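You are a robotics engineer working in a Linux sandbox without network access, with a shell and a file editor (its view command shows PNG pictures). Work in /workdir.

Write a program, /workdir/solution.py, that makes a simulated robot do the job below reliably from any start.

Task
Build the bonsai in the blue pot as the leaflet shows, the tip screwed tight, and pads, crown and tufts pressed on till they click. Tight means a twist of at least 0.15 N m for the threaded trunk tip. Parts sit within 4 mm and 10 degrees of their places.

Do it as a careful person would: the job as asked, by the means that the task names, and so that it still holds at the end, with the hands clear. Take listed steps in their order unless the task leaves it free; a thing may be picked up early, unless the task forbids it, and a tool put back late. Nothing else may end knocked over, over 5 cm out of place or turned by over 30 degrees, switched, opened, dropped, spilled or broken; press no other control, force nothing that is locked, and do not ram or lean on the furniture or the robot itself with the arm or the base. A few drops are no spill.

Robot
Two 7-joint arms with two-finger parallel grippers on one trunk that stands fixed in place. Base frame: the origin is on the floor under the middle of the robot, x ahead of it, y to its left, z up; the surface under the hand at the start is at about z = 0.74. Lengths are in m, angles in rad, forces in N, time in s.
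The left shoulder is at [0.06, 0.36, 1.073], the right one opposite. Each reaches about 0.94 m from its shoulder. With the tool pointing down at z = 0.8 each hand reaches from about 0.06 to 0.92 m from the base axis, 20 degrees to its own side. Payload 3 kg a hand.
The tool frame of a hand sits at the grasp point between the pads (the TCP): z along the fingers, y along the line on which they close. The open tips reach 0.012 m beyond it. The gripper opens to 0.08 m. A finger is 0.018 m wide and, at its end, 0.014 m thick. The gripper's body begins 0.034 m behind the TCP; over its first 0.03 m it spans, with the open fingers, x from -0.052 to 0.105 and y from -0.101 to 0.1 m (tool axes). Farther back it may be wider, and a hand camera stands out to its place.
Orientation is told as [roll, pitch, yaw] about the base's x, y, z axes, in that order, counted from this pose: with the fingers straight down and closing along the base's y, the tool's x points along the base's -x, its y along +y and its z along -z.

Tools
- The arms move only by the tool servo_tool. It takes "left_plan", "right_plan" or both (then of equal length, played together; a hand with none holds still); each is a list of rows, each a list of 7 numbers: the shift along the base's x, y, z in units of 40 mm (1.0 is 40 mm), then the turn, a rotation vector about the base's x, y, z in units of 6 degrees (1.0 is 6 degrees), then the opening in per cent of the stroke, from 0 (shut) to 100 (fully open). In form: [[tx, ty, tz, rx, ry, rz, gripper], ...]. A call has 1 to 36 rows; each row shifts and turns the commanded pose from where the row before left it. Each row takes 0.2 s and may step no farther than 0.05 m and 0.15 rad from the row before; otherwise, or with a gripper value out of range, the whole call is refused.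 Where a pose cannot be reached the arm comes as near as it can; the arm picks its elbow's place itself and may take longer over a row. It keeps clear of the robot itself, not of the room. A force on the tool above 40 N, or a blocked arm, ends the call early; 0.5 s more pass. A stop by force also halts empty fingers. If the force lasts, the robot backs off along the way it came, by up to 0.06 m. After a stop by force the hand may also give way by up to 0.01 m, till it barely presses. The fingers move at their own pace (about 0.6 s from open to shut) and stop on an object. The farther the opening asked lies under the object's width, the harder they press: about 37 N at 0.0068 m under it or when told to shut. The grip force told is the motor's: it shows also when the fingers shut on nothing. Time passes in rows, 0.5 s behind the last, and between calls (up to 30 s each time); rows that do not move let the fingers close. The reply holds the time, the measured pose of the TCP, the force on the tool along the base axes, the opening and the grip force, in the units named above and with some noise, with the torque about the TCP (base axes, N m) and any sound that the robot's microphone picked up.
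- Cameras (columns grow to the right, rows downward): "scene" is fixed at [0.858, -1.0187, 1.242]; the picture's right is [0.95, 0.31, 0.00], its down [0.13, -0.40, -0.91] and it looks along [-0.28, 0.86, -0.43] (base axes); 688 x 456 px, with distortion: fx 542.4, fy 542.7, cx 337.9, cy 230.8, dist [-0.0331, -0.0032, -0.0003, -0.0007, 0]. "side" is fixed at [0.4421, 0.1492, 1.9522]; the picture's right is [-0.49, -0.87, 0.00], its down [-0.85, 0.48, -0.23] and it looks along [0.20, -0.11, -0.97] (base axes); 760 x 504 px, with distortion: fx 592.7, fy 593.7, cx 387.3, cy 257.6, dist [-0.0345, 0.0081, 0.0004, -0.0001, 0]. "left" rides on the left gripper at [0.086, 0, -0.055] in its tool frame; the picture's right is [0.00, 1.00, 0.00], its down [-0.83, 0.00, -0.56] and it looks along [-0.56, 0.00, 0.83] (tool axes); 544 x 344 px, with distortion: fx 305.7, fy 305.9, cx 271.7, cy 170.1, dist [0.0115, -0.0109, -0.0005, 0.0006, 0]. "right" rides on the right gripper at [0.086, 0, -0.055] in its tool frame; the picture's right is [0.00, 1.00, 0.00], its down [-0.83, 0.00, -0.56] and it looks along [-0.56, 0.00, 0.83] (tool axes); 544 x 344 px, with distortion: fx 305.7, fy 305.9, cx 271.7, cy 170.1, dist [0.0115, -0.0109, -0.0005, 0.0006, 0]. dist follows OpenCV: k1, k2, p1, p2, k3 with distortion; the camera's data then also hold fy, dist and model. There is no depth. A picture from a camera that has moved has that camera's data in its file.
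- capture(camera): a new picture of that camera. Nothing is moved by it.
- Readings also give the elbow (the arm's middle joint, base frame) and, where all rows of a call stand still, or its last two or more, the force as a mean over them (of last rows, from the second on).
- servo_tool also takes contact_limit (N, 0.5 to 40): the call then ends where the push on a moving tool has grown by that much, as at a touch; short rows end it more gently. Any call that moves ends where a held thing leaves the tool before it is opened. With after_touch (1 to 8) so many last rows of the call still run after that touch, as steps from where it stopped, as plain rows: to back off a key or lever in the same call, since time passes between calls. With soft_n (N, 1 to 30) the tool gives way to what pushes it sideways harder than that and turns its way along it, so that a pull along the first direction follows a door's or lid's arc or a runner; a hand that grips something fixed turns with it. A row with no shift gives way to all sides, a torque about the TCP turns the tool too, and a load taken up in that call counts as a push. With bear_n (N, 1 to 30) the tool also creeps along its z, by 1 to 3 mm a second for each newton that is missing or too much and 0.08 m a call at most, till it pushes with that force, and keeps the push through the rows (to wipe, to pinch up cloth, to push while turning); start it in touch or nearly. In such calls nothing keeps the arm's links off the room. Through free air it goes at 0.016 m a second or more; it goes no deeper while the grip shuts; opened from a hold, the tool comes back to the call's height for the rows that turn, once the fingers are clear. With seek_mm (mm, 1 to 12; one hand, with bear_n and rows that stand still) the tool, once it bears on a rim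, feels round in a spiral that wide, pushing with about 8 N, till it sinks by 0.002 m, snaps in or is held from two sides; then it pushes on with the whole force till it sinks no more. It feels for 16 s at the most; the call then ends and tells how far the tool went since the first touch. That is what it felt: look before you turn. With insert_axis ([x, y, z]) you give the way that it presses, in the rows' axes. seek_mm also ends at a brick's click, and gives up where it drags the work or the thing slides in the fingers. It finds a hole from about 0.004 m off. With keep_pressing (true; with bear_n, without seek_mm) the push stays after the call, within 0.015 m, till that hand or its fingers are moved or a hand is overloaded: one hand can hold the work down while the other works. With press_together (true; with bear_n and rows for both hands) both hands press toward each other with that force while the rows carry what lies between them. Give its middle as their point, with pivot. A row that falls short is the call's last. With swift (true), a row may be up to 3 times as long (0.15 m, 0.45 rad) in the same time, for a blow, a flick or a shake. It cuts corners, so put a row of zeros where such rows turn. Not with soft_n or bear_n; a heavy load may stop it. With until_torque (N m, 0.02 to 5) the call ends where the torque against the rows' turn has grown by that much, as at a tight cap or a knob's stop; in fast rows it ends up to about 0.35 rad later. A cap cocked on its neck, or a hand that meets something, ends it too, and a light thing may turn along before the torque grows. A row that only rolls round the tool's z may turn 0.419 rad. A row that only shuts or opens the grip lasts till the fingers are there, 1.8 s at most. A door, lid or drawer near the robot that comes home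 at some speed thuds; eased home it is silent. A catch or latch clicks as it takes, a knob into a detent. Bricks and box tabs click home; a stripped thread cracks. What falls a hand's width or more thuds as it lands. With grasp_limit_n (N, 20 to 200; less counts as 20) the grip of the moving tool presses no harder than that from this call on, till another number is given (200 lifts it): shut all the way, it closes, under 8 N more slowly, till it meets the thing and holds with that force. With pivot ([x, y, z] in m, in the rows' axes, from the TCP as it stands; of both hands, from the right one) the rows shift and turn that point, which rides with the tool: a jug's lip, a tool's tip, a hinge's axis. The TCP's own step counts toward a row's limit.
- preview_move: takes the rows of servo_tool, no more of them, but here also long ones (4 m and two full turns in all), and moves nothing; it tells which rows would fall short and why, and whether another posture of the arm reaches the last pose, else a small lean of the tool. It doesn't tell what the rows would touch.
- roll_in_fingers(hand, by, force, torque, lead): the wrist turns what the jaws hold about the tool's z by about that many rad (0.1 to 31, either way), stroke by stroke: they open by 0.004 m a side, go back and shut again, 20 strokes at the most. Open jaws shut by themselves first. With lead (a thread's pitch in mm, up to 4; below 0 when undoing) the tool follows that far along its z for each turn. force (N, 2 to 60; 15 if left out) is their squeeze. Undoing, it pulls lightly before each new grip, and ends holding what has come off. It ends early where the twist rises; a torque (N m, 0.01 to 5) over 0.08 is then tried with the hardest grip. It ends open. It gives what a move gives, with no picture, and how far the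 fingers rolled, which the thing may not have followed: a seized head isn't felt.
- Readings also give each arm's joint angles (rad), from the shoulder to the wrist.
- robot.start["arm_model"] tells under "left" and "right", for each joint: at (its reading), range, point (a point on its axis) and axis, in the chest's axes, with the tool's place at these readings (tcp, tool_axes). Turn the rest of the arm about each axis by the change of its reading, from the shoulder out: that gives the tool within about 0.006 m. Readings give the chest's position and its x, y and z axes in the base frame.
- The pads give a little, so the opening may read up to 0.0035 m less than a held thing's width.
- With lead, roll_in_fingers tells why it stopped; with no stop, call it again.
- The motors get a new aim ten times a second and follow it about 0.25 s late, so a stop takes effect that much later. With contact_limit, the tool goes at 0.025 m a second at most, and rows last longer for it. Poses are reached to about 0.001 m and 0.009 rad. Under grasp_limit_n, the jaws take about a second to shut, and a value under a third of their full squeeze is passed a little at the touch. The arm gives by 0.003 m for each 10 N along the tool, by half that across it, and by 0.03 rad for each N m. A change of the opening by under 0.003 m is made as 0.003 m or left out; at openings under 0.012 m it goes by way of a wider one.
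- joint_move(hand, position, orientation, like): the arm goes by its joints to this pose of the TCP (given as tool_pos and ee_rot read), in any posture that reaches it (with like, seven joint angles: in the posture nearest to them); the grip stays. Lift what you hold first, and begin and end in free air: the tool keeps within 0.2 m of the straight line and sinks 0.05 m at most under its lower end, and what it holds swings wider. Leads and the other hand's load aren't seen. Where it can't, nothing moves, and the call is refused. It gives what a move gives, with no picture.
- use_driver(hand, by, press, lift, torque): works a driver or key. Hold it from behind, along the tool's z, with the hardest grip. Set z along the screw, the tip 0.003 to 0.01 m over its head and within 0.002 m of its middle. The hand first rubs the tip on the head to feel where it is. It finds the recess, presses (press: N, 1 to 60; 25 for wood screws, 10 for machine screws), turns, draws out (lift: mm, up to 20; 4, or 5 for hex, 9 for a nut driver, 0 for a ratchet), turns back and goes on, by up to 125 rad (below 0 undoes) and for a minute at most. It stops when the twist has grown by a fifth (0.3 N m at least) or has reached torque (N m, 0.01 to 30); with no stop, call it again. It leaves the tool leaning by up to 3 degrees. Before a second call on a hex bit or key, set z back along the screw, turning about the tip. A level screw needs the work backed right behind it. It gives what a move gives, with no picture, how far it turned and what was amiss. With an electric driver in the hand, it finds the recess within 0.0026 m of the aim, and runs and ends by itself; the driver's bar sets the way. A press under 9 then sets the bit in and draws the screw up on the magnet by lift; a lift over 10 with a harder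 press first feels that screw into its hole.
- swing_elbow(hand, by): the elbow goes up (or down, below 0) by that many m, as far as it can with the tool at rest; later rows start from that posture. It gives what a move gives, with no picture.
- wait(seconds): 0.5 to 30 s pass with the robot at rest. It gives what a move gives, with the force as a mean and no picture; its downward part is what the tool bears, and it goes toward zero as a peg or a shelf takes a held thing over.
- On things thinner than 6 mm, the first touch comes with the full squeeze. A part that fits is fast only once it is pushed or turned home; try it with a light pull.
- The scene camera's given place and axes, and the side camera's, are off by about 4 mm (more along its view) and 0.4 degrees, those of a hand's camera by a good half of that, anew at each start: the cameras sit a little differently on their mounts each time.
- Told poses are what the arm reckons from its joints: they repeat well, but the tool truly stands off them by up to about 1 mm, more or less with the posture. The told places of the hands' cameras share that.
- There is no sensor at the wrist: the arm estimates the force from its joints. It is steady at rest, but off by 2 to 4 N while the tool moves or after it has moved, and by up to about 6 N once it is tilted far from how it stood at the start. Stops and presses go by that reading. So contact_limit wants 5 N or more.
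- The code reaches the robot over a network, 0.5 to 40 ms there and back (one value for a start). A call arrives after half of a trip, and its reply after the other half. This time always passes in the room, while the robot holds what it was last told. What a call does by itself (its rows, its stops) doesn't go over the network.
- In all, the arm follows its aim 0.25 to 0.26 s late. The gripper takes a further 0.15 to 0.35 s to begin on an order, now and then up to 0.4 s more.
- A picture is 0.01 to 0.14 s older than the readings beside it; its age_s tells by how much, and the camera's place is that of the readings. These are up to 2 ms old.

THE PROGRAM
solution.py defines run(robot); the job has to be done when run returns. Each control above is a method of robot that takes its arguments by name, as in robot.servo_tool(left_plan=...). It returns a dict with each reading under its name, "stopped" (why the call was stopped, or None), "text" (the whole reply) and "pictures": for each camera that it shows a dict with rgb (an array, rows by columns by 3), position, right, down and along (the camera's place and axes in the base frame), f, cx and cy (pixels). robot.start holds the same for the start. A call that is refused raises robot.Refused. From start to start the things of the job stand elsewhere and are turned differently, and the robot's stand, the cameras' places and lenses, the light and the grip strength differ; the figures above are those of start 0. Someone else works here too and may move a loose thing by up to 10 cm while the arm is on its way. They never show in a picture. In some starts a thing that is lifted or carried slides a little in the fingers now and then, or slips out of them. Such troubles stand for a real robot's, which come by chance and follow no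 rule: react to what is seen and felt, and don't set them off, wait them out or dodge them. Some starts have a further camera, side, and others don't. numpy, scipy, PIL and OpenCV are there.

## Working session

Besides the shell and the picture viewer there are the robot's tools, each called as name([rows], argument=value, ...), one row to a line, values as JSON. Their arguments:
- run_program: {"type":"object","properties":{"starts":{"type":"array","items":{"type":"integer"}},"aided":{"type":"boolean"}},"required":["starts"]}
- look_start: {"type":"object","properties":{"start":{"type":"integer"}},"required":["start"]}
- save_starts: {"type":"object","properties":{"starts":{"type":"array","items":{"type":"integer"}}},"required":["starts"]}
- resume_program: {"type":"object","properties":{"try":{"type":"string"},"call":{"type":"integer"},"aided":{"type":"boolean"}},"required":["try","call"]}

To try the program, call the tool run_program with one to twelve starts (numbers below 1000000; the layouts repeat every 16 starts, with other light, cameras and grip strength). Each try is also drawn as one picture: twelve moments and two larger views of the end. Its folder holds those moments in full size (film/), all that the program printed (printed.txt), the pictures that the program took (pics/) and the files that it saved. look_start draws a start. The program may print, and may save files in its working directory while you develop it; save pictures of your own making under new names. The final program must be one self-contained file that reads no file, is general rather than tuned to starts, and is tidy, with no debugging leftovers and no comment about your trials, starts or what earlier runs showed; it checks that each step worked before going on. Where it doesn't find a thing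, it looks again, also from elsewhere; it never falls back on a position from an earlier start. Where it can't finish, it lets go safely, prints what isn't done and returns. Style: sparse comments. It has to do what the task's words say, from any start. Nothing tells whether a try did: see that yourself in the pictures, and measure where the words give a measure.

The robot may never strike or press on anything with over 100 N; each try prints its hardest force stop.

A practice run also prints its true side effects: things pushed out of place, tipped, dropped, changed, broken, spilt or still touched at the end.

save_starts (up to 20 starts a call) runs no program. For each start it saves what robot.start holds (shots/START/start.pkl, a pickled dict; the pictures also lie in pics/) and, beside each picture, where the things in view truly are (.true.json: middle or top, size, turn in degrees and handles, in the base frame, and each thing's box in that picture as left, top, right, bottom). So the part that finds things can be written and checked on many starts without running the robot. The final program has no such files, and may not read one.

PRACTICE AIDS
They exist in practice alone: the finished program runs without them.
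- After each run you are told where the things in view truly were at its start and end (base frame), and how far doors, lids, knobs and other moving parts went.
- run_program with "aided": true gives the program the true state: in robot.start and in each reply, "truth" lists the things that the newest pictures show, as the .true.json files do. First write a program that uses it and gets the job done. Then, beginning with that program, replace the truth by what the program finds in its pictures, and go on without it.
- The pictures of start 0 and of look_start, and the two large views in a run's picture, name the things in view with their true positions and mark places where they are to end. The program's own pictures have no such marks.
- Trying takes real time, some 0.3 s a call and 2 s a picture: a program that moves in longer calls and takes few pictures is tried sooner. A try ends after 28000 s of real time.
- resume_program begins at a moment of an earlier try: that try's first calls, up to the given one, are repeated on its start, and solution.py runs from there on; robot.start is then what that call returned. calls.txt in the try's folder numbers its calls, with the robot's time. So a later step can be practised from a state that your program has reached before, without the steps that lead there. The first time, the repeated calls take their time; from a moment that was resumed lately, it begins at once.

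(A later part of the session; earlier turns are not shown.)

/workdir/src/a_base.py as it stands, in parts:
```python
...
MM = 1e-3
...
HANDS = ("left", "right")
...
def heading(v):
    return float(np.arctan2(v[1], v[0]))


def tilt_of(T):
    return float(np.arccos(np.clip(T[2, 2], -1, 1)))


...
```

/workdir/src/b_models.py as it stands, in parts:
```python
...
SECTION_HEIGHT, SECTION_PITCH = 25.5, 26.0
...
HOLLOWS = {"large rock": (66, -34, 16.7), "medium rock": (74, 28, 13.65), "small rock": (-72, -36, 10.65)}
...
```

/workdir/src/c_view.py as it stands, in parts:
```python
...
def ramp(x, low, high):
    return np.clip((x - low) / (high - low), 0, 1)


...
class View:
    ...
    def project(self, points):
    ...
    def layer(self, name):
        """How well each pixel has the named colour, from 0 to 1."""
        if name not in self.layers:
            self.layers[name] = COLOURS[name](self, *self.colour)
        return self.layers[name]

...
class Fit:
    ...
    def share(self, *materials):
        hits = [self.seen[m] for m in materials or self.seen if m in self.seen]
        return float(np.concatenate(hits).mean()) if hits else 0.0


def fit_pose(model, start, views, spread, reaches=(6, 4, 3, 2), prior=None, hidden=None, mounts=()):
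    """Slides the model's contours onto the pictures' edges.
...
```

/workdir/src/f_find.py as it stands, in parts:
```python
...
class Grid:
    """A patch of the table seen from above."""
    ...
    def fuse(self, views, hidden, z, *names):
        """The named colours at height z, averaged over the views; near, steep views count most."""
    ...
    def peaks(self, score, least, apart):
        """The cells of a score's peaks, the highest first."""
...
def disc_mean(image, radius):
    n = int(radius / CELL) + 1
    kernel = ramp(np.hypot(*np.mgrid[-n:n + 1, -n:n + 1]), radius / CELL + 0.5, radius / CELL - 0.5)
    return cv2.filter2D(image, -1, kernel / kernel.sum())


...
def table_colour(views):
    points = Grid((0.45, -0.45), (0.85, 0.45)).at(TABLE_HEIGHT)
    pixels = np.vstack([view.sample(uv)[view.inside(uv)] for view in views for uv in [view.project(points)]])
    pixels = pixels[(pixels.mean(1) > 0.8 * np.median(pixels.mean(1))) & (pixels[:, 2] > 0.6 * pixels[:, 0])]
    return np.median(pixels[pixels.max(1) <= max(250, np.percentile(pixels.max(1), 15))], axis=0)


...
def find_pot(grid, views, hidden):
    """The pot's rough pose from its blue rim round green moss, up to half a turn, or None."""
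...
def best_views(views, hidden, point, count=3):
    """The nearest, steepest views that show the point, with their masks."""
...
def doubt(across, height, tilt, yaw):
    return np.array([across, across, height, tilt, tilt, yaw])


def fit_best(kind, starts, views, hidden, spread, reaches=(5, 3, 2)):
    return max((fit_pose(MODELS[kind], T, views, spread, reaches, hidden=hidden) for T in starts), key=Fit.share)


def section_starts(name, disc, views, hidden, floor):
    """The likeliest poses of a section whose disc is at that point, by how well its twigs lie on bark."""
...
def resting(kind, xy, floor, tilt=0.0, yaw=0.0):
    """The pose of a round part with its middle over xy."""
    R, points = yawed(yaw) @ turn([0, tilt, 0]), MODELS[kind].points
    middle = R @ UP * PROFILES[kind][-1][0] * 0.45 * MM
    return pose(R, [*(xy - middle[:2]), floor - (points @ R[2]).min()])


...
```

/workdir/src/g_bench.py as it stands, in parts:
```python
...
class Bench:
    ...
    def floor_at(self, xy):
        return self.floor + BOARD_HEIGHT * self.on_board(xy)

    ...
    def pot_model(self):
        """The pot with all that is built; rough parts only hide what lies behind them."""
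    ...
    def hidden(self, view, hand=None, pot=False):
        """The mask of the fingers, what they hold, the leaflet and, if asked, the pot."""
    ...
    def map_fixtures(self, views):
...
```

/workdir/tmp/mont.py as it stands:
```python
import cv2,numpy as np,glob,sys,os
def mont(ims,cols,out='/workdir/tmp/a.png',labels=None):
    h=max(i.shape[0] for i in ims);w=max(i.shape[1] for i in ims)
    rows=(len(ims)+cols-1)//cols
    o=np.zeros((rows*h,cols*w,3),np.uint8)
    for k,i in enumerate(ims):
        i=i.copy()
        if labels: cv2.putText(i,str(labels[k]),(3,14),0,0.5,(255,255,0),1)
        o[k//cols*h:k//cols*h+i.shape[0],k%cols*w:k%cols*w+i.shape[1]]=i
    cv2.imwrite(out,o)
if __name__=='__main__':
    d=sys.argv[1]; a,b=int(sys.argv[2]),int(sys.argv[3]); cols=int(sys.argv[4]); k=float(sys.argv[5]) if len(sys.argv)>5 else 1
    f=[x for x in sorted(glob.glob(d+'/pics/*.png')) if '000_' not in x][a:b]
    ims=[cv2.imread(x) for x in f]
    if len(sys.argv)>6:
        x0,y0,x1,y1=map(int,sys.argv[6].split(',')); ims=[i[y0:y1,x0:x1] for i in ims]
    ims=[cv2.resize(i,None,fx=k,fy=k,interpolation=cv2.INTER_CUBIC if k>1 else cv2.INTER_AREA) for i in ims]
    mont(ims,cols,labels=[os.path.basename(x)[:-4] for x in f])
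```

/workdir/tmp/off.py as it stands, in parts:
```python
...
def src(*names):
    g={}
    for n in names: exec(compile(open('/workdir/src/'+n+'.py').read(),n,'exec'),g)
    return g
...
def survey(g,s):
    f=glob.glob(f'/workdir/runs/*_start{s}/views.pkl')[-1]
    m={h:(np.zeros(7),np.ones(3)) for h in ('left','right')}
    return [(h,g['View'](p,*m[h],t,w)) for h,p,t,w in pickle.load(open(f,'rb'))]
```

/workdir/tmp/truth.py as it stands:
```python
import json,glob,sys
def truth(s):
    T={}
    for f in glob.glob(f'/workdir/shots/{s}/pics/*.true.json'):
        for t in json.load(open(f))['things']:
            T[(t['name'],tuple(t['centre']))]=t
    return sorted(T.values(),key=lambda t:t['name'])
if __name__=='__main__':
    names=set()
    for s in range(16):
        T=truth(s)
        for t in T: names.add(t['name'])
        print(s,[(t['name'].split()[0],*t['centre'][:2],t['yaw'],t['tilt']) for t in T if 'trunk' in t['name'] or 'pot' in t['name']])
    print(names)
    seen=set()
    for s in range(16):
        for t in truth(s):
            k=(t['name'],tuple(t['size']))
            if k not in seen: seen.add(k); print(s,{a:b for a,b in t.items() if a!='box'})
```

```bash
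cd /workdir; cat src/e_hand.py src/g_bench.py; cat tmp/mk.sh tmp/off.py
```

```text
# ---------------------------------------------------------------- one arm with its hand and camera

FAST, SLOW, CREEP = 0.04, 0.005, 0.002  # m a row
TOUCH = 8.0
OPEN = 0.08


class Trouble(Exception):
    """A step went wrong and has to be begun afresh."""


class Hand:
    def __init__(self, robot, name, readings):
        self.robot, self.name, self.readings = robot, name, readings
        chest = pose(np.array(robot.start["chest axes"]).T, robot.start["chest position"])
        self.chain = Chain(robot.start["arm_model"][name], chest)
        self.side = 1 if name == "left" else -1
        self.mount, self.gain = np.zeros(7), np.ones(3)
        self.aim, self.opening = self.tool, OPEN
        self.part, self.hold = None, None  # what is held, and its pose in the tool frame

    @property
    def tool(self):
        R = Rotation.from_euler("xyz", self.readings[self.name + "_ee_rot"]).as_matrix()
        return pose(R @ DOWNWARD, self.readings[self.name + "_tool_pos"])

    @property
    def width(self):
        return self.readings[self.name + "_gripper_width"]

    @property
    def joints(self):
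        return np.array(self.readings[self.name + "_joint angles"])

    def note(self, reply):
        self.readings.update(reply)
        if reply["stopped"]:
            self.aim = self.tool
        return reply

    def play(self, steps, **options):
        rows = [[*map(float, d[:3] / 0.04), *map(float, np.degrees(d[3:]) / 6), float(100 * self.opening / OPEN)]
                for d in steps]
        for first in range(0, len(rows), 36):
            reply = self.note(self.robot.servo_tool(**{self.name + "_plan": rows[first:first + 36]}, **options))
            if reply["stopped"]:
                break
        return reply

    def follow(self, *legs, **options):
        """Goes straight from pose to pose; each leg is a pose and the length of its rows."""
        lag = difference(self.tool, self.aim)
        at, steps = nudged(self.aim, lag * (0.3 if norm(lag[:3]) < 0.002 else 0)), []
        for T, step in legs:
            d = difference(T, at)
            n = int(max(1, np.ceil(norm(d[:3]) / step), np.ceil(norm(d[3:]) / 0.14)))
            at, steps = T, steps + [d / n] * n
        self.aim = at
        return self.play(steps, **options)

    def go(self, T, step=FAST):
        if self.follow((T, step))["stopped"]:
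            raise Trouble(f"the {self.name} arm met something")

    def settle(self, T):
        for _ in range(3):
            self.go(T, 0.015)
            if norm(difference(self.tool, T)[:3]) < 0.0006:
                break

    def feel(self, T):
        """Goes to T slowly, ending at a touch; tells how far it stayed off."""
        way = T[:3, 3] - self.tool[:3, 3]
        near = [(shifted(T, -unit(way) * 0.014), SLOW)] if norm(way) > 0.018 else []
        self.follow(*near, (T, CREEP), contact_limit=TOUCH)
        return norm(T[:3, 3] - self.tool[:3, 3])

    def rise(self, by, step=0.015):
        self.go(shifted(self.tool, UP * by), step)

    def jaws(self, opening):
        self.opening = min(opening, OPEN)
        self.play([np.zeros(6)])

    def look(self):
        picture = self.robot.capture(camera=self.name)["pictures"][self.name]
        return View(picture, self.mount, self.gain, self.tool, self.width)

    def gaps(self, tools, postures, width, balls, floor):
        """The room round the hand and the arm at each pose."""
        room, height = hand_gap(tools, width, balls, floor)
        return np.minimum(room, ball_gap(self.chain.links(postures), balls[balls[:, 2] > floor + 0.03]) - 0.005), height

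    def travel(self, goal, balls, floor):
        """Goes up, across by the joints and down, no higher than it takes to keep clear."""
        best = None
        for height in floor + np.arange(0.06, 0.45, 0.03):
            ends = np.array([shifted(T, UP * max(0, height - T[2, 3])) for T in (self.tool, goal)])
            first, last = self.chain.solve(ends[:1], self.joints)[0], self.chain.solve(ends[1:])[0]
            postures = first + np.linspace(0, 1, int(np.abs(last - first).max() / 0.03) + 3)[:, None] * (last - first)
            tools = self.chain.forward(postures)[0]
            room = np.minimum(*self.gaps(tools, postures, self.width, balls, floor))
            if self.part is not None:
                load = np.array([placed(T @ self.hold, BALLS[self.part.kind]) for T in tools])
                room = np.minimum(room, np.minimum(ball_gap(load, balls), load[..., 2].min(1) - floor - 0.02))
            along = np.linalg.norm(tools[:, None, :3, 3] - ends[:, :3, 3], axis=-1).min(1)
            turned = np.minimum(*(np.abs(postures - q).max(1) for q in (first, last)))
            spare = (room - np.minimum(0.002 + 0.5 * along + 0.05 * turned, 0.022)).min()
            if best is None or spare > best[0]:
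                best = spare, tools
            if spare > 0:
                break
        spare, tools = best
        if spare < -0.015:
            raise Trouble(f"no clear way for the {self.name} arm")
        self.run_through(tools, goal)

    def run_through(self, tools, goal):
        way = [tools[0]]
        for T, after in zip(tools[1:], tools[2:]):
            d = difference(after, way[-1])
            if norm(d[:3]) > FAST or norm(d[3:]) > 0.14:
                way.append(T)
        legs = [(way[0], 0.03)] + [(T, FAST) for T in way + [tools[-1]] * 2] + [(goal, 0.025)]
        if self.follow(*legs)["stopped"]:
            raise Trouble(f"the {self.name} arm met something")
        miss = difference(self.tool, goal)
        if norm(miss[:3]) > 0.006 or norm(miss[3:]) > 0.05:
            self.aim = self.tool
            raise Trouble(f"the {self.name} arm fell short")


# ---------------------------------------------------------------- what is known of the bench

class Bench:
    def __init__(self):
        self.floor, self.pot = TABLE_HEIGHT, None
        self.table = self.leaflet = self.board = None
        self.fixtures = np.zeros((0, 4))
        self.loose, self.built = [], []

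    def on_board(self, xy, margin=0.0):
        return self.board is not None and cv2.pointPolygonTest(
            np.float32(self.board), tuple(map(float, xy)), True) > -margin

    def floor_at(self, xy):
        return self.floor + BOARD_HEIGHT * self.on_board(xy)

    def balls(self, without=None):
        parts = [placed(part.T, BALLS[part.kind]) for part in self.loose if part is not without]
        if self.pot is not None:
            parts += [placed(self.pot, POT_BALLS)] + [placed(self.pot @ s.seat, BALLS[s.kind]) for s in self.built]
        return np.vstack([self.fixtures, *parts])

    def pot_model(self):
        """The pot with all that is built; rough parts only hide what lies behind them."""
        stack = sum(step.kind in SECTIONS for step in self.built)
        pieces = tray_pieces()
        if not any(step.kind == "tip" for step in self.built):
            pieces += rod_pieces(min(STUMP_TOP + SECTION_PITCH * stack, ROD_TOP - 1))
        for step in self.built:
            rough = step.kind not in SECTIONS and step.kind != "tip"
            pieces += [(BLANK if rough else material, points * (1.08 if rough else 1) + step.seat[:3, 3] / MM)
                       for material, points in part_pieces(step.kind)]
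        return Model(pieces)

    def hidden(self, view, hand=None, pot=False):
        """The mask of the fingers, what they hold, the leaflet and, if asked, the pot."""
        mask = np.zeros(view.rgb.shape[:2], np.uint8)
        if self.leaflet is not None:
            view.paint(mask, np.vstack([self.leaflet, self.leaflet * [1, 1, 0] + UP * self.floor]), 1)
        bodies = [(view.tool @ hand.hold, MODELS[hand.part.kind])] if hand and hand.part else []
        if pot:
            view.paint(mask, apply(self.pot, box(-POT_HALF[0], POT_HALF[0], -POT_HALF[1], POT_HALF[1], 0, RIM_TOP) * MM), 1)
            bodies.append((self.pot, self.pot_model()))
        for T, model in bodies:
            for _, index in model.pieces:
                view.paint(mask, apply(T, model.points[index]), 1)
        return (cv2.dilate(mask, np.ones((7, 7), np.uint8)) > 0) | view.fingers()

    def map_fixtures(self, views):
        self.leaflet = find_leaflet(views, np.random.default_rng(0))
        hidden = [self.hidden(view) for view in views]
        self.table = find_table(views, hidden)
        self.board = find_board(Grid(*self.table), views, hidden)
        balls = [self.fixtures]
        if self.leaflet is not None:
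            sides = [spaced(self.leaflet[i:i + 2], 0.02) for i in (0, 2)]
            lines = [*zip(*sides), *((p, [*p[:2], self.floor]) for side in sides for p in side)]
            balls += [balls_at(spaced(line, 0.02), 0.008) for line in lines]
        if self.board is not None:
            corners = np.c_[self.board, np.full(4, self.floor + BOARD_HEIGHT - 0.003)]
            balls.append(balls_at(spaced([*corners, corners[0]], 0.006), 0.0035))
            balls += [balls_at(spaced([p, p + corners[3] - corners[0]], 0.013), 0.003) for p in spaced(corners[:2], 0.013)]
        self.fixtures = np.vstack(balls)

    def find_pot(self, views):
        hidden = [self.hidden(view) for view in views]
        rough = find_pot(Grid(*self.table), views, hidden)
        if rough is None:
            return False
        rough[2, 3] = self.floor
        near, masks = best_views(views, hidden, rough[:3, 3], 4)
        fits = [fit_pose(self.pot_model(), rough @ pose(yawed(flip)), near, doubt(0.006, 0.001, 0.002, 0.06),
                         (8, 6, 4, 3), hidden=masks) for flip in (0, np.pi)]
        self.pot = max(fits, key=lambda fit: fit.share(IN_MOSS, STEEL, BARK, DISC)).T
        return True

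    def find_parts(self, views, wanted):
        low, high = self.table
        hidden = [self.hidden(view, pot=True) for view in views]
        self.loose = find_parts(Grid(low - 0.005, high - 0.01), views, hidden, self.floor_at, wanted)
#!/bin/bash
cd /workdir; cat src/a_base.py src/b_models.py src/c_view.py src/d_arm.py src/e_hand.py - > solution.py
# offline helpers
import sys,glob,json,pickle,os
import numpy as np,cv2
from scipy.optimize import least_squares
np.set_printoptions(precision=2,suppress=True,linewidth=190)
def src(*names):
    g={}
    for n in names: exec(compile(open('/workdir/src/'+n+'.py').read(),n,'exec'),g)
    return g
def loadpic(path):
    c=json.load(open(path.replace('.png','.json')))
    c['rgb']=cv2.imread(path)[:,:,::-1].copy(); return c
def pics(run,cam=''):
    return [x for x in sorted(glob.glob(f'/workdir/runs/{run}*/pics/*{cam}.png'),key=lambda p:int(os.path.basename(p).split('_')[0])) if '/000_' not in x]
from mont import mont
def survey(g,s):
    f=glob.glob(f'/workdir/runs/*_start{s}/views.pkl')[-1]
    m={h:(np.zeros(7),np.ones(3)) for h in ('left','right')}
    return [(h,g['View'](p,*m[h],t,w)) for h,p,t,w in pickle.load(open(f,'rb'))]
```

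```bash
cd /workdir; cat src/f_find.py; cat tmp/c1.py
```

```text
# ---------------------------------------------------------------- finding things on the table

CELL = 0.0025
TABLE_HEIGHT, BOARD_HEIGHT = 0.74, 0.009
TIP_LEAN = np.radians(112)  # the tip rests on its taper


class Grid:
    """A patch of the table seen from above."""

    def __init__(self, low, high):
        self.low = np.array(low, float)
        self.xy = np.stack(np.meshgrid(*(np.arange(a, b, CELL) for a, b in zip(low, high)), indexing="ij"), -1)

    def at(self, z):
        return np.dstack([self.xy, np.full(self.xy.shape[:2], z)])

    def fuse(self, views, hidden, z, *names):
        """The named colours at height z, averaged over the views; near, steep views count most."""
        points = self.at(z)
        total, weights = np.zeros((len(names), *points.shape[:2])), np.full(points.shape[:2], 1e-6)
        for view, mask in zip(views, hidden):
            uv, way = view.project(points), view.camera[:3, 3] - points
            weight = view.inside(uv) * (1 - view.sample(uv, np.float32(mask)))
            weight = weight * (0.3 * way[..., 2] / (way ** 2).sum(-1)) ** 3
            total += [weight * view.sample(uv, view.layer(name)) for name in names]
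            weights += weight
        return total / weights

    def peaks(self, score, least, apart):
        """The cells of a score's peaks, the highest first."""
        score, found = score.copy(), []
        while score.max() > least and len(found) < 16:
            best = np.unravel_index(score.argmax(), score.shape)
            found.append(best)
            score[np.linalg.norm(self.xy - self.xy[best], axis=-1) < apart] = 0
        return found


def disc_mean(image, radius):
    n = int(radius / CELL) + 1
    kernel = ramp(np.hypot(*np.mgrid[-n:n + 1, -n:n + 1]), radius / CELL + 0.5, radius / CELL - 0.5)
    return cv2.filter2D(image, -1, kernel / kernel.sum())


def largest_patch(mask):
    _, labels, stats, _ = cv2.connectedComponentsWithStats(np.uint8(mask))
    return labels == 1 + stats[1:, cv2.CC_STAT_AREA].argmax() if mask.any() else mask


def table_colour(views):
    points = Grid((0.45, -0.45), (0.85, 0.45)).at(TABLE_HEIGHT)
    pixels = np.vstack([view.sample(uv)[view.inside(uv)] for view in views for uv in [view.project(points)]])
    pixels = pixels[(pixels.mean(1) > 0.8 * np.median(pixels.mean(1))) & (pixels[:, 2] > 0.6 * pixels[:, 0])]
    return np.median(pixels[pixels.max(1) <= max(250, np.percentile(pixels.max(1), 15))], axis=0)


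def find_table(views, hidden):
    """The table top's least and greatest x and y."""
    grid = Grid((0.1, -0.95), (1.05, 0.95))
    top = largest_patch(disc_mean(grid.fuse(views, hidden, TABLE_HEIGHT, "table")[0], 0.005) > 0.5)
    rows, columns = (np.flatnonzero(top.sum(axis) > 0.25 * top.sum(axis).max()) for axis in (1, 0))
    return grid.xy[rows[0], columns[0]], grid.xy[rows[-1], columns[-1]]


def find_board(grid, views, hidden):
    """The outline of the wooden board, or None."""
    patch = largest_patch(disc_mean(grid.fuse(views, hidden, TABLE_HEIGHT + BOARD_HEIGHT, "board")[0], 0.005) > 0.5)
    if patch.sum() * CELL ** 2 < 0.015:
        return None
    return cv2.boxPoints(cv2.minAreaRect(np.float32(grid.xy[patch] / MM))) * MM


def find_leaflet(views, rng):
    """The corners of the leaning leaflet, from features matched between pictures, or None."""
    sift, points = cv2.SIFT_create(), [np.zeros((0, 3))]
    features = [sift.detectAndCompute(cv2.resize(np.uint8(v.rgb[..., 1]), None, fx=2, fy=2), None) for v in views]
    for (a, (keys_a, looks_a)), (b, (keys_b, looks_b)) in combinations(zip(views, features), 2):
        if min(len(keys_a), len(keys_b)) < 2:
            continue
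        matches = [m for m, n in cv2.BFMatcher().knnMatch(looks_a, looks_b, k=2) if m.distance < 0.8 * n.distance]
        if not matches:
            continue
        ray_a = a.rays(np.array([keys_a[m.queryIdx].pt for m in matches]) / 2 - 0.25)
        ray_b = b.rays(np.array([keys_b[m.trainIdx].pt for m in matches]) / 2 - 0.25)
        base, normal = b.camera[:3, 3] - a.camera[:3, 3], np.cross(ray_a, ray_b)
        depth = (np.cross(base, ray_b) * normal).sum(1) / ((normal ** 2).sum(1) + 1e-9)
        good = (np.abs(unit(normal) @ base) < 0.004) & (np.linalg.norm(normal, axis=1) > 0.15) & (depth > 0.1)
        points.append((a.camera[:3, 3] + ray_a * depth[:, None])[good])
    points = np.vstack(points)
    points = points[(np.abs(points[:, 2] - TABLE_HEIGHT - 0.16) < 0.14) & (np.abs(points[:, 0] - 0.9) < 0.35)]
    best = []
    for _ in range(600 if len(points) > 20 else 0):
        p = rng.choice(points, 3, replace=False)
        normal = unit(np.cross(p[1] - p[0], p[2] - p[0]))
        if 0.3 < abs(normal[2]) < 0.8:
            best = max(best, points[np.abs((points - p[0]) @ normal) < 0.005], key=len)
    if len(best) < 20:
        return None
    middle = best.mean(0)
    normal = np.linalg.svd(best - middle, full_matrices=False)[2][2]
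    across = unit(np.cross(UP, normal))
    upward = np.cross(normal, across)
    low, high = np.percentile((best - middle) @ across, [1, 99])
    margin = max(0.02, (LEAFLET_WIDTH - high + low) / 2 + 0.005)
    foot = middle - upward * (middle[2] - TABLE_HEIGHT) / upward[2]
    return np.array([foot + across * side + upward * up for side in (low - margin, high + margin) for up in (0, 0.32)])


def find_pot(grid, views, hidden):
    """The pot's rough pose from its blue rim round green moss, up to half a turn, or None."""
    rim, moss = np.float32(grid.fuse(views, hidden, TABLE_HEIGHT + RIM_TOP * MM, "rim", "leaf"))
    rim, n = disc_mean(rim, 0.004), int(0.13 / CELL)
    offsets = np.dstack(np.mgrid[-n:n + 1, -n:n + 1]) * CELL
    best = 0.55, None
    for yaw in np.radians(np.arange(0, 180, 3)):
        edge = (np.abs(offsets @ yawed(yaw)[:2, :2]) - np.array(POT_HALF) * MM + 0.003).max(-1)
        score = sum(cv2.filter2D(image, -1, kernel / kernel.sum(), borderType=cv2.BORDER_CONSTANT) for image, kernel in
                    ((rim, np.abs(edge) < 0.003), (moss, np.abs(edge + 0.015) < 0.008)))
        if score.max() > best[0]:
            place = grid.xy[np.unravel_index(score.argmax(), score.shape)]
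            best = score.max(), pose(yawed(yaw), [*place, TABLE_HEIGHT])
    return best[1]


def best_views(views, hidden, point, count=3):
    """The nearest, steepest views that show the point, with their masks."""
    around = point + ring(0, 0, 0, 0.02, 6)

    def merit(pair):
        view, mask = pair
        uv, way = view.project(around), view.camera[:3, 3] - point
        return np.mean(view.inside(uv) * (1 - view.sample(uv, np.float32(mask)))) ** 3 * way[2] / (way @ way)

    return tuple(map(list, zip(*sorted(zip(views, hidden), key=merit, reverse=True)[:count])))


def doubt(across, height, tilt, yaw):
    return np.array([across, across, height, tilt, tilt, yaw])


def fit_best(kind, starts, views, hidden, spread, reaches=(5, 3, 2)):
    return max((fit_pose(MODELS[kind], T, views, spread, reaches, hidden=hidden) for T in starts), key=Fit.share)


def section_starts(name, disc, views, hidden, floor):
    """The likeliest poses of a section whose disc is at that point, by how well its twigs lie on bark."""
    _, top, _, twigs = SECTIONS[name]
    middle = np.array([*top[:2], SECTION_HEIGHT]) * MM
    spine = np.vstack([twig_line(nodes)[0][2:] for nodes in twigs]) * MM - middle
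    leans = [np.zeros(3), *ring(0, 0, 0, 0.17, 6), *ring(0, 0, 0, 0.34, 10)]
    turns = np.array([yawed(yaw) @ turn(lean) for yaw in np.radians(np.arange(0, 360, 4)) for lean in leans])
    points = disc + spine @ turns.transpose(0, 2, 1)
    score = -20 * np.maximum(floor - points[..., 2].min(1), 0) + turns[:, 2, 2]
    for view, mask in zip(views, hidden):
        uv = view.project(points)
        seen = view.inside(uv) * (1 - view.sample(uv, np.float32(mask)))
        score += (seen * (view.sample(uv, cv2.GaussianBlur(view.layer("bark"), (0, 0), 1)) - 0.4)).mean(1)
    return [pose(R, disc - R @ middle) for R in turns[np.argsort(-score)[:3]]]


def resting(kind, xy, floor, tilt=0.0, yaw=0.0):
    """The pose of a round part with its middle over xy."""
    R, points = yawed(yaw) @ turn([0, tilt, 0]), MODELS[kind].points
    middle = R @ UP * PROFILES[kind][-1][0] * 0.45 * MM
    return pose(R, [*(xy - middle[:2]), floor - (points @ R[2]).min()])


class Part:
    def __init__(self, kind, T):
        self.kind, self.T = kind, T


def find_parts(grid, views, hidden, floor_at, wanted):
    """The loose parts of the wanted kinds."""
    floor = floor_at(grid.low)
    leaf, lime, tuft, stone, bark = grid.fuse(views, hidden, floor + 0.014, "leaf", "lime", "tuft", "stone", "bark")
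    parts = []
    for cell in grid.peaks(disc_mean(leaf, 0.022), 0.5, 0.04):
        kind = "crown" if disc_mean(lime, 0.018)[cell] > 0.55 else "pad"
        parts.append(Part(kind, resting(kind, grid.xy[cell], floor_at(grid.xy[cell]))))
    parts += [Part("tuft", resting("tuft", grid.xy[cell], floor_at(grid.xy[cell])))
              for cell in grid.peaks(disc_mean(tuft, 0.012) - disc_mean(tuft, 0.035), 0.35, 0.025)]

    names = [name for name in SECTIONS if name in wanted]
    for name, colour in zip(names, grid.fuse(views, hidden, floor + 0.03, *names)):
        score = disc_mean(colour, SECTIONS[name][2] * MM) * ramp(disc_mean(bark, 0.03), 0.02, 0.1)
        fits = []
        for cell in grid.peaks(score - disc_mean(colour, 0.03), 0.15, 0.03)[:3]:
            disc = np.r_[grid.xy[cell], floor_at(grid.xy[cell]) + SECTION_HEIGHT * MM]
            near = best_views(views, hidden, disc)
            fits.append(fit_best(name, section_starts(name, disc, *near, floor), *near, doubt(0.005, 0.005, 0.2, 0.1)))
        parts += [Part(name, fit.T) for fit in sorted(fits, key=Fit.share)[-1:] if fit.share() > 0.45]

    def unclaimed(cells):
        taken = np.vstack([[9, 9, 9, 0]] + [placed(part.T, BALLS[part.kind]) for part in parts])
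        return [grid.xy[cell] for cell in cells if np.linalg.norm(taken[:, :2] - grid.xy[cell], axis=1).min() > 0.007]

    def claim(kinds, places, postures, spread):
        fits = [(fit_best(kind, [resting(kind, xy, floor_at(xy), *posture) for posture in postures],
                          *best_views(views, hidden, np.r_[xy, floor]), spread), kind, i)
                for i, xy in enumerate(places) for kind in kinds if kind in wanted]
        while fits and max(fit.share() for fit, _, _ in fits) > 0.45:
            fit, kind, i = max(fits, key=lambda entry: entry[0].share())
            parts.append(Part(kind, fit.T))
            fits = [entry for entry in fits if entry[1] != kind and entry[2] != i]

    claim(["tip"], unclaimed(grid.peaks(disc_mean(bark, 0.011) - disc_mean(bark, 0.035), 0.25, 0.025))[:4],
          [(0, 0)] + [(TIP_LEAN, yaw) for yaw in np.radians(np.arange(0, 360, 30))], doubt(0.004, 0.002, 0.1, 0.3))
    claim(HOLLOWS, unclaimed(grid.peaks(disc_mean(stone, 0.009) - disc_mean(stone, 0.035), 0.15, 0.025))[:7],
          [(0, 0)], doubt(0.004, 0.0005, 0.01, 0.001))
    return parts
from off import *
from truth import truth
import time
g=src('a_base','b_models','c_view','d_arm','f_find','g_bench'); globals().update(g)
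NAME={'thickest':'red','thick':'yellow','medium':'blue','thin':'white','thinnest':'orange'}
print({(t['name'],t['tilt']) for s in range(16) for t in truth(s) if 'trunk' not in t['name']})
print({k:len(v) for k,v in BALLS.items()},len(POT_BALLS))
for s in map(int,sys.argv[1:]):
    V=survey(g,s); views=[v for h,v in V]; t0=time.time(); mounts=[]
    for h in HANDS:
        vs=[v for hh,v in V if hh==h]; vs[0].gain[:]=1/table_colour(vs); mounts.append(vs[0].mount)
    b=Bench(); b.map_fixtures(views); b.find_pot(views)
    f=fit_pose(b.pot_model(),b.pot,views,doubt(.005,.001,.002,.05),(6,4,3,2),hidden=[b.hidden(v) for v in views],mounts=mounts); b.pot=f.T; b.floor=f.T[2,3]
    t1=time.time(); b.find_parts(views,KINDS); t2=time.time()
    print(s,np.ravel(b.table),'pot',b.pot[:3,3]*1e3,round(np.degrees(heading(b.pot[:3,0])),1),round(f.share(),2),np.diff([t0,t1,t2]),len(b.balls()),sorted(p.kind[:3] for p in b.loose if p.kind not in SECTIONS))
    out=''
    for t in truth(s%16):
        k=t['name']; k=NAME[k.split()[0]] if 'trunk' in k else k if 'rock' in k else k.split()[-1]
        if k=='pot': continue
        M=MODELS[k].points; mid=(M.min(0)+M.max(0))/2
        c=[(norm((apply(p.T,mid)-t['centre'])[:2]),p) for p in b.loose if p.kind==k]
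        if not c: out+=f' {k}:MISSING'; continue
        d,p=min(c,key=lambda e:e[0]); out+=f' {k[:3]}:{d*1e3:.0f}'
        if k in SECTIONS: out+=f"({(np.degrees(heading(p.T[:3,0]))-t['yaw']+180)%360-180:.0f},{np.degrees(tilt_of(p.T))-t['tilt']:.0f})"
    print('   ',out,[(p.T[:3,3].round(3),p.T[:3,2]) for p in b.loose if p.kind=='tip'])
```

```bash
cd /workdir/tmp; cat truth.py mont.py; cat > c2.py <<'EOF'
from off import *
from truth import truth
g=src('a_base','b_models','c_view','d_arm','f_find','g_bench'); globals().update(g)
tiles=[]
for s,key in ((36,'large rock'),(38,'large rock'),(36,'thick trunk')):
    V=survey(g,s); views=[v for h,v in V]; mounts=[]
    for h in HANDS:
        vs=[v for hh,v in V if hh==h]; vs[0].gain[:]=1/table_colour(vs); mounts.append(vs[0].mount)
    b=Bench(); b.map_fixtures(views); b.find_pot(views)
    t=[t for t in truth(s%16) if t['name'].startswith(key)][0]
    print(s,t['name'],t['centre'],b.table)
    hid=[b.hidden(v,pot=True) for v in views]
    near,m=best_views(views,hid,np.array(t['centre']))
    row=[]
    for v,mm in zip(near,m):
        uv=v.project(np.array(t['centre'])); 
        def crop(im): return cv2.resize(cv2.getRectSubPix(np.float32(im),(100,100),tuple(map(float,uv))),None,fx=2,fy=2)
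        row+= [crop(v.rgb[...,::-1]), np.dstack([crop(v.layer('stone' if 'rock' in key else 'yellow'))*255]*2+[crop(mm)*255])]
    tiles.append(np.hstack(row))
cv2.imwrite('a.png',np.vstack(tiles))
EOF
python3 c2.py
```

```text
import json,glob,sys
def truth(s):
    T={}
    for f in glob.glob(f'/workdir/shots/{s}/pics/*.true.json'):
        for t in json.load(open(f))['things']:
            T[(t['name'],tuple(t['centre']))]=t
    return sorted(T.values(),key=lambda t:t['name'])
if __name__=='__main__':
    names=set()
    for s in range(16):
        T=truth(s)
        for t in T: names.add(t['name'])
        print(s,[(t['name'].split()[0],*t['centre'][:2],t['yaw'],t['tilt']) for t in T if 'trunk' in t['name'] or 'pot' in t['name']])
    print(names)
    seen=set()
    for s in range(16):
        for t in truth(s):
            k=(t['name'],tuple(t['size']))
            if k not in seen: seen.add(k); print(s,{a:b for a,b in t.items() if a!='box'})
import cv2,numpy as np,glob,sys,os
def mont(ims,cols,out='/workdir/tmp/a.png',labels=None):
    h=max(i.shape[0] for i in ims);w=max(i.shape[1] for i in ims)
    rows=(len(ims)+cols-1)//cols
    o=np.zeros((rows*h,cols*w,3),np.uint8)
    for k,i in enumerate(ims):
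        i=i.copy()
        if labels: cv2.putText(i,str(labels[k]),(3,14),0,0.5,(255,255,0),1)
        o[k//cols*h:k//cols*h+i.shape[0],k%cols*w:k%cols*w+i.shape[1]]=i
    cv2.imwrite(out,o)
if __name__=='__main__':
    d=sys.argv[1]; a,b=int(sys.argv[2]),int(sys.argv[3]); cols=int(sys.argv[4]); k=float(sys.argv[5]) if len(sys.argv)>5 else 1
    f=[x for x in sorted(glob.glob(d+'/pics/*.png')) if '000_' not in x][a:b]
    ims=[cv2.imread(x) for x in f]
    if len(sys.argv)>6:
        x0,y0,x1,y1=map(int,sys.argv[6].split(',')); ims=[i[y0:y1,x0:x1] for i in ims]
    ims=[cv2.resize(i,None,fx=k,fy=k,interpolation=cv2.INTER_CUBIC if k>1 else cv2.INTER_AREA) for i in ims]
    mont(ims,cols,labels=[os.path.basename(x)[:-4] for x in f])
36 large rock [0.597, 0.145, 0.76] (array([ 0.47, -0.57]), array([1.05, 0.7 ]))
38 large rock [0.583, 0.181, 0.76] (array([ 0.42, -0.52]), array([1.05, 0.75]))
36 thick trunk section [0.578, 0.54, 0.755] (array([ 0.47, -0.57]), array([1.05, 0.7 ]))[ WARN:0@10.342] global loadsave.cpp:1063 imwrite_ Unsupported depth image for selected encoder is fallbacked to CV_8U.
```

View /workdir/tmp/a.png

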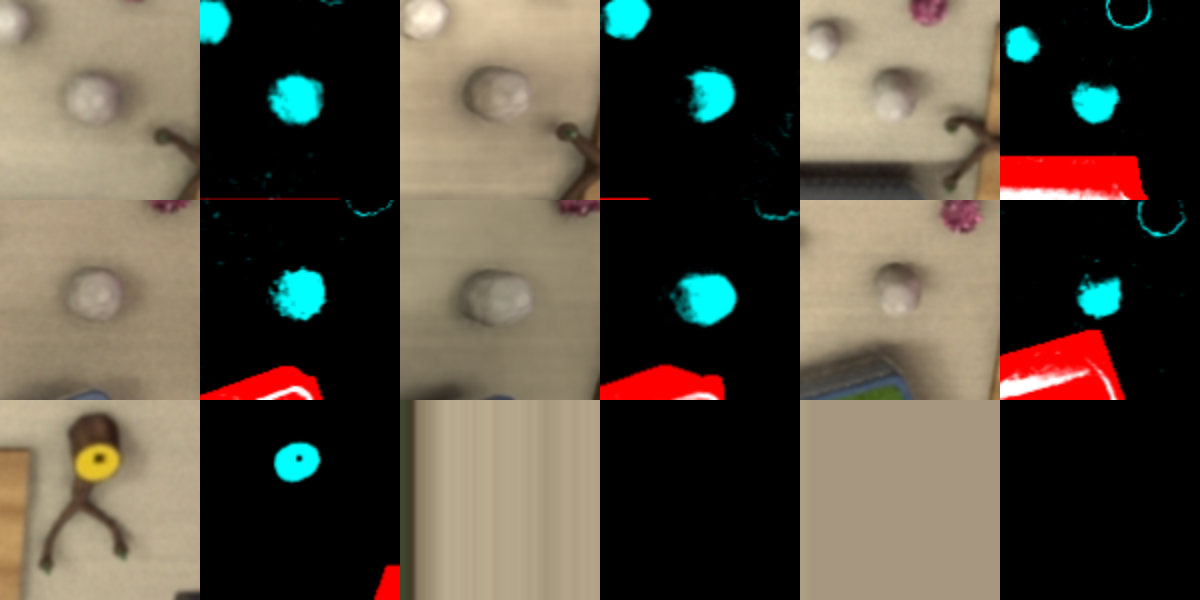

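```bash
cd /workdir/tmp; cat > c3.py <<'EOF'
from off import *
from truth import truth
g=src('a_base','b_models','c_view','d_arm','f_find','g_bench'); globals().update(g)
tiles=[]
for s in (32,33,34,35,36,38,39):
    V=survey(g,s); views=[v for h,v in V]; mounts=[]
    for h in HANDS:
        vs=[v for hh,v in V if hh==h]; vs[0].gain[:]=1/table_colour(vs); mounts.append(vs[0].mount)
    b=Bench(); b.map_fixtures(views); b.find_pot(views)
    f=fit_pose(b.pot_model(),b.pot,views,doubt(.005,.001,.002,.05),(6,4,3,2),hidden=[b.hidden(v) for v in views],mounts=mounts); b.pot=f.T; b.floor=f.T[2,3]
    hid=[b.hidden(v,pot=True) for v in views]
    for t in truth(s%16):
        if 'rock' not in t['name']: continue
        c=np.array(t['centre']); near=best_views(views,hid,c)
        print(s,t['name'],t['size'],[round(fit_best(k,[resting(k,c[:2],b.floor)],*near,doubt(0.004, 0.0005, 0.01, 0.001)).share(),2) for k in HOLLOWS])
    if s==36:
        t=[t for t in truth(s%16) if t['name'].startswith('thick trunk')][0]; print(t)
        grid=Grid(b.table[0]-.005,b.table[1]-.01)
        col,bark=grid.fuse(views,hid,b.floor+.03,'yellow','bark')
        score = disc_mean(col, 15 * MM) * ramp(disc_mean(bark, 0.03), 0.02, 0.1)
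        for cell in grid.peaks(score - disc_mean(col, 0.03), 0.15, 0.03)[:3]:
            disc = np.r_[grid.xy[cell], b.floor_at(grid.xy[cell]) + SECTION_HEIGHT * MM]
            near = best_views(views, hid, disc)
            st=section_starts('yellow', disc, *near, b.floor)
            f=fit_best('yellow', st, *near, doubt(0.005, 0.005, 0.2, 0.1))
            print(disc,f.share(),f.T[:3,3],[np.degrees(heading(T[:3,0])) for T in st+[f.T]],[np.degrees(tilt_of(T)) for T in st+[f.T]])
EOF
python3 c3.py
```

```text
32 large rock [0.036, 0.036, 0.04] [0.58, 0.4, 0.31]
32 medium rock [0.027, 0.028, 0.031] [0.33, 0.76, 0.53]
32 small rock [0.023, 0.021, 0.026] [0.19, 0.37, 0.68]
33 large rock [0.036, 0.036, 0.04] [0.6, 0.46, 0.54]
33 medium rock [0.027, 0.028, 0.031] [0.58, 0.8, 0.44]
33 small rock [0.023, 0.021, 0.026] [0.33, 0.36, 0.77]
34 large rock [0.036, 0.036, 0.04] [0.52, 0.4, 0.39]
34 medium rock [0.027, 0.028, 0.031] [0.43, 0.67, 0.47]
34 small rock [0.023, 0.021, 0.026] [0.18, 0.33, 0.71]
35 large rock [0.036, 0.036, 0.04] [0.64, 0.46, 0.47]
35 medium rock [0.027, 0.028, 0.031] [0.29, 0.67, 0.35]
35 small rock [0.023, 0.021, 0.026] [0.26, 0.3, 0.56]
36 large rock [0.036, 0.036, 0.04] [0.63, 0.5, 0.4]
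36 medium rock [0.027, 0.028, 0.031] [0.28, 0.5, 0.54]
36 small rock [0.023, 0.021, 0.026] [0.31, 0.36, 0.8]
{'name': 'thick trunk section', 'centre': [0.578, 0.54, 0.755], 'size': [0.132, 0.068, 0.038], 'yaw': -3.0, 'tilt': 7, 'foot_top_z': [0.728, 0.782], 'box': [485, 73, 548, 170]}
[0.54 0.53 0.77] 0.26744186046511625 [0.54 0.53 0.74] [np.float64(168.0), np.float64(164.0), np.float64(168.0), np.float64(167.65645939997285)] [np.float64(0.0), np.float64(0.0), np.float64(9.740282517223976), np.float64(5.143796787830331)]
38 large rock [0.036, 0.036, 0.04] [0.67, 0.65, 0.53]
38 medium rock [0.027, 0.028, 0.031] [0.35, 0.57, 0.6]
38 small rock [0.023, 0.021, 0.026] [0.18, 0.29, 0.65]
39 large rock [0.036, 0.036, 0.04] [0.67, 0.46, 0.38]
39 medium rock [0.027, 0.028, 0.031] [0.38, 0.63, 0.6]
39 small rock [0.023, 0.021, 0.026] [0.24, 0.42, 0.8]
```

```bash
cd /workdir; ls runs | tr '\n' ' '; grep -l "twist" runs/*/printed.txt; grep -h -i "twist\|rolled" runs/*/printed.txt | cut -c1-900 | tail -8; grep -h "first touch" runs/*/printed.txt | cut -c1-900 | tail -2; cat solution.py | tail -60
```

```text
002_start0 003_start0 004_start0 005_start0 006_start0 007_start6 008_start0 009_start0 010_start0 011_start0 012_start0 013_start0 014_start0 015_start0 016_start0 017_start32 017_start33 017_start34 017_start35 017_start36 017_start37 017_start38 017_start39 runs/014_start0/printed.txt
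rolled t 81.0 [734.5 -23.2 945.4] F [1.4, 1.1, -0.7] M [-0.04, 0.24, 0.01] w 0.0387 0.0  {'fingers rolled': 6.283, 'strokes': 4}
fingers rolled: 6.283
rolled t 156.6 [735.7 -23.3 943.5] F [1.3, -0.3, -0.9] M [0.09, 0.16, 0.18] w 0.0387 0.0 the twist at the wrist rose to the torque asked for {'fingers rolled': 18.221, 'strokes': 8}
fingers rolled: 18.221
stopped: the twist at the wrist rose to the torque asked for
rolled t 180.6 [735.  -23.5 943.3] F [-0.1, 1.5, 0.9] M [-0.07, 0.06, 0.04] w 0.0387 0.0 the twist at the wrist rose to the torque asked for {'fingers rolled': 2.025, 'strokes': 3}
fingers rolled: 2.025
stopped: the twist at the wrist rose to the torque asked for
seek t 16.3 [684.8 -67.2 799.2] F [1.6, -1.3, 0.4] M [0.08, 0.03, 0.05] w 0.0259 37.1 stopped in row 3 (right hand): it sank and bears again, or is held from two sides; the commanded pose is now the measured one {'the right tool went since the first touch': [-0.0018, -0.0015, -0.0087], 'heard': 'snap', 'stopped in row 3 (right hand)': 'it sank and bears again, or is held from two sides; the commanded pose is now the measured one'}
the right tool went since the first touch: [-0.0018, -0.0015, -0.0087]
        self.play([np.zeros(6)])

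    def look(self):
        picture = self.robot.capture(camera=self.name)["pictures"][self.name]
        return View(picture, self.mount, self.gain, self.tool, self.width)

    def gaps(self, tools, postures, width, balls, floor):
        """The room round the hand and the arm at each pose."""
        room, height = hand_gap(tools, width, balls, floor)
        return np.minimum(room, ball_gap(self.chain.links(postures), balls[balls[:, 2] > floor + 0.03]) - 0.005), height

    def travel(self, goal, balls, floor):
        """Goes up, across by the joints and down, no higher than it takes to keep clear."""
        best = None
        for height in floor + np.arange(0.06, 0.45, 0.03):
            ends = np.array([shifted(T, UP * max(0, height - T[2, 3])) for T in (self.tool, goal)])
            first, last = self.chain.solve(ends[:1], self.joints)[0], self.chain.solve(ends[1:])[0]
            postures = first + np.linspace(0, 1, int(np.abs(last - first).max() / 0.03) + 3)[:, None] * (last - first)
            tools = self.chain.forward(postures)[0]
            room = np.minimum(*self.gaps(tools, postures, self.width, balls, floor))
            if self.part is not None:
                load = np.array([placed(T @ self.hold, BALLS[self.part.kind]) for T in tools])
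                room = np.minimum(room, np.minimum(ball_gap(load, balls), load[..., 2].min(1) - floor - 0.02))
            along = np.linalg.norm(tools[:, None, :3, 3] - ends[:, :3, 3], axis=-1).min(1)
            turned = np.minimum(*(np.abs(postures - q).max(1) for q in (first, last)))
            spare = (room - np.minimum(0.002 + 0.5 * along + 0.05 * turned, 0.022)).min()
            if best is None or spare > best[0]:
                best = spare, tools
            if spare > 0:
                break
        spare, tools = best
        if spare < -0.015:
            raise Trouble(f"no clear way for the {self.name} arm")
        self.run_through(tools, goal)

    def run_through(self, tools, goal):
        way = [tools[0]]
        for T, after in zip(tools[1:], tools[2:]):
            d = difference(after, way[-1])
            if norm(d[:3]) > FAST or norm(d[3:]) > 0.14:
                way.append(T)
        legs = [(way[0], 0.03)] + [(T, FAST) for T in way + [tools[-1]] * 2] + [(goal, 0.025)]
        if self.follow(*legs)["stopped"]:
            raise Trouble(f"the {self.name} arm met something")
        miss = difference(self.tool, goal)
        if norm(miss[:3]) > 0.006 or norm(miss[3:]) > 0.05:
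            self.aim = self.tool
            raise Trouble(f"the {self.name} arm fell short")
import pickle
def facing(x,y,z,yaw=0,pitch=0): return pose(yawed(np.radians(yaw))@turn([0,-np.radians(pitch),0])@DOWNWARD,[x,y,z])
def run(robot):
    readings=dict(robot.start); hands=[Hand(robot,h,readings) for h in HANDS]; none=np.array([[0,0,0,.01]]); out=[]
    for hand in hands: hand.travel(facing(.40,hand.side*.42,1.08,0,-10),none,.74)
    for hand in hands:
        for x,y,p in ((.40,.42,-10),(.62,.42,12),(.62,.24,12),(.62,.08,-15),(.40,.1,-10)):
            hand.travel(facing(x,hand.side*y,1.08,0,p),none,.74)
            pic=robot.capture(camera=hand.name)['pictures'][hand.name]
            out.append((hand.name,pic,hand.tool,hand.width))
        hand.travel(facing(.36,hand.side*.42,1.05),none,.74)
    pickle.dump(out,open('views.pkl','wb'))
```

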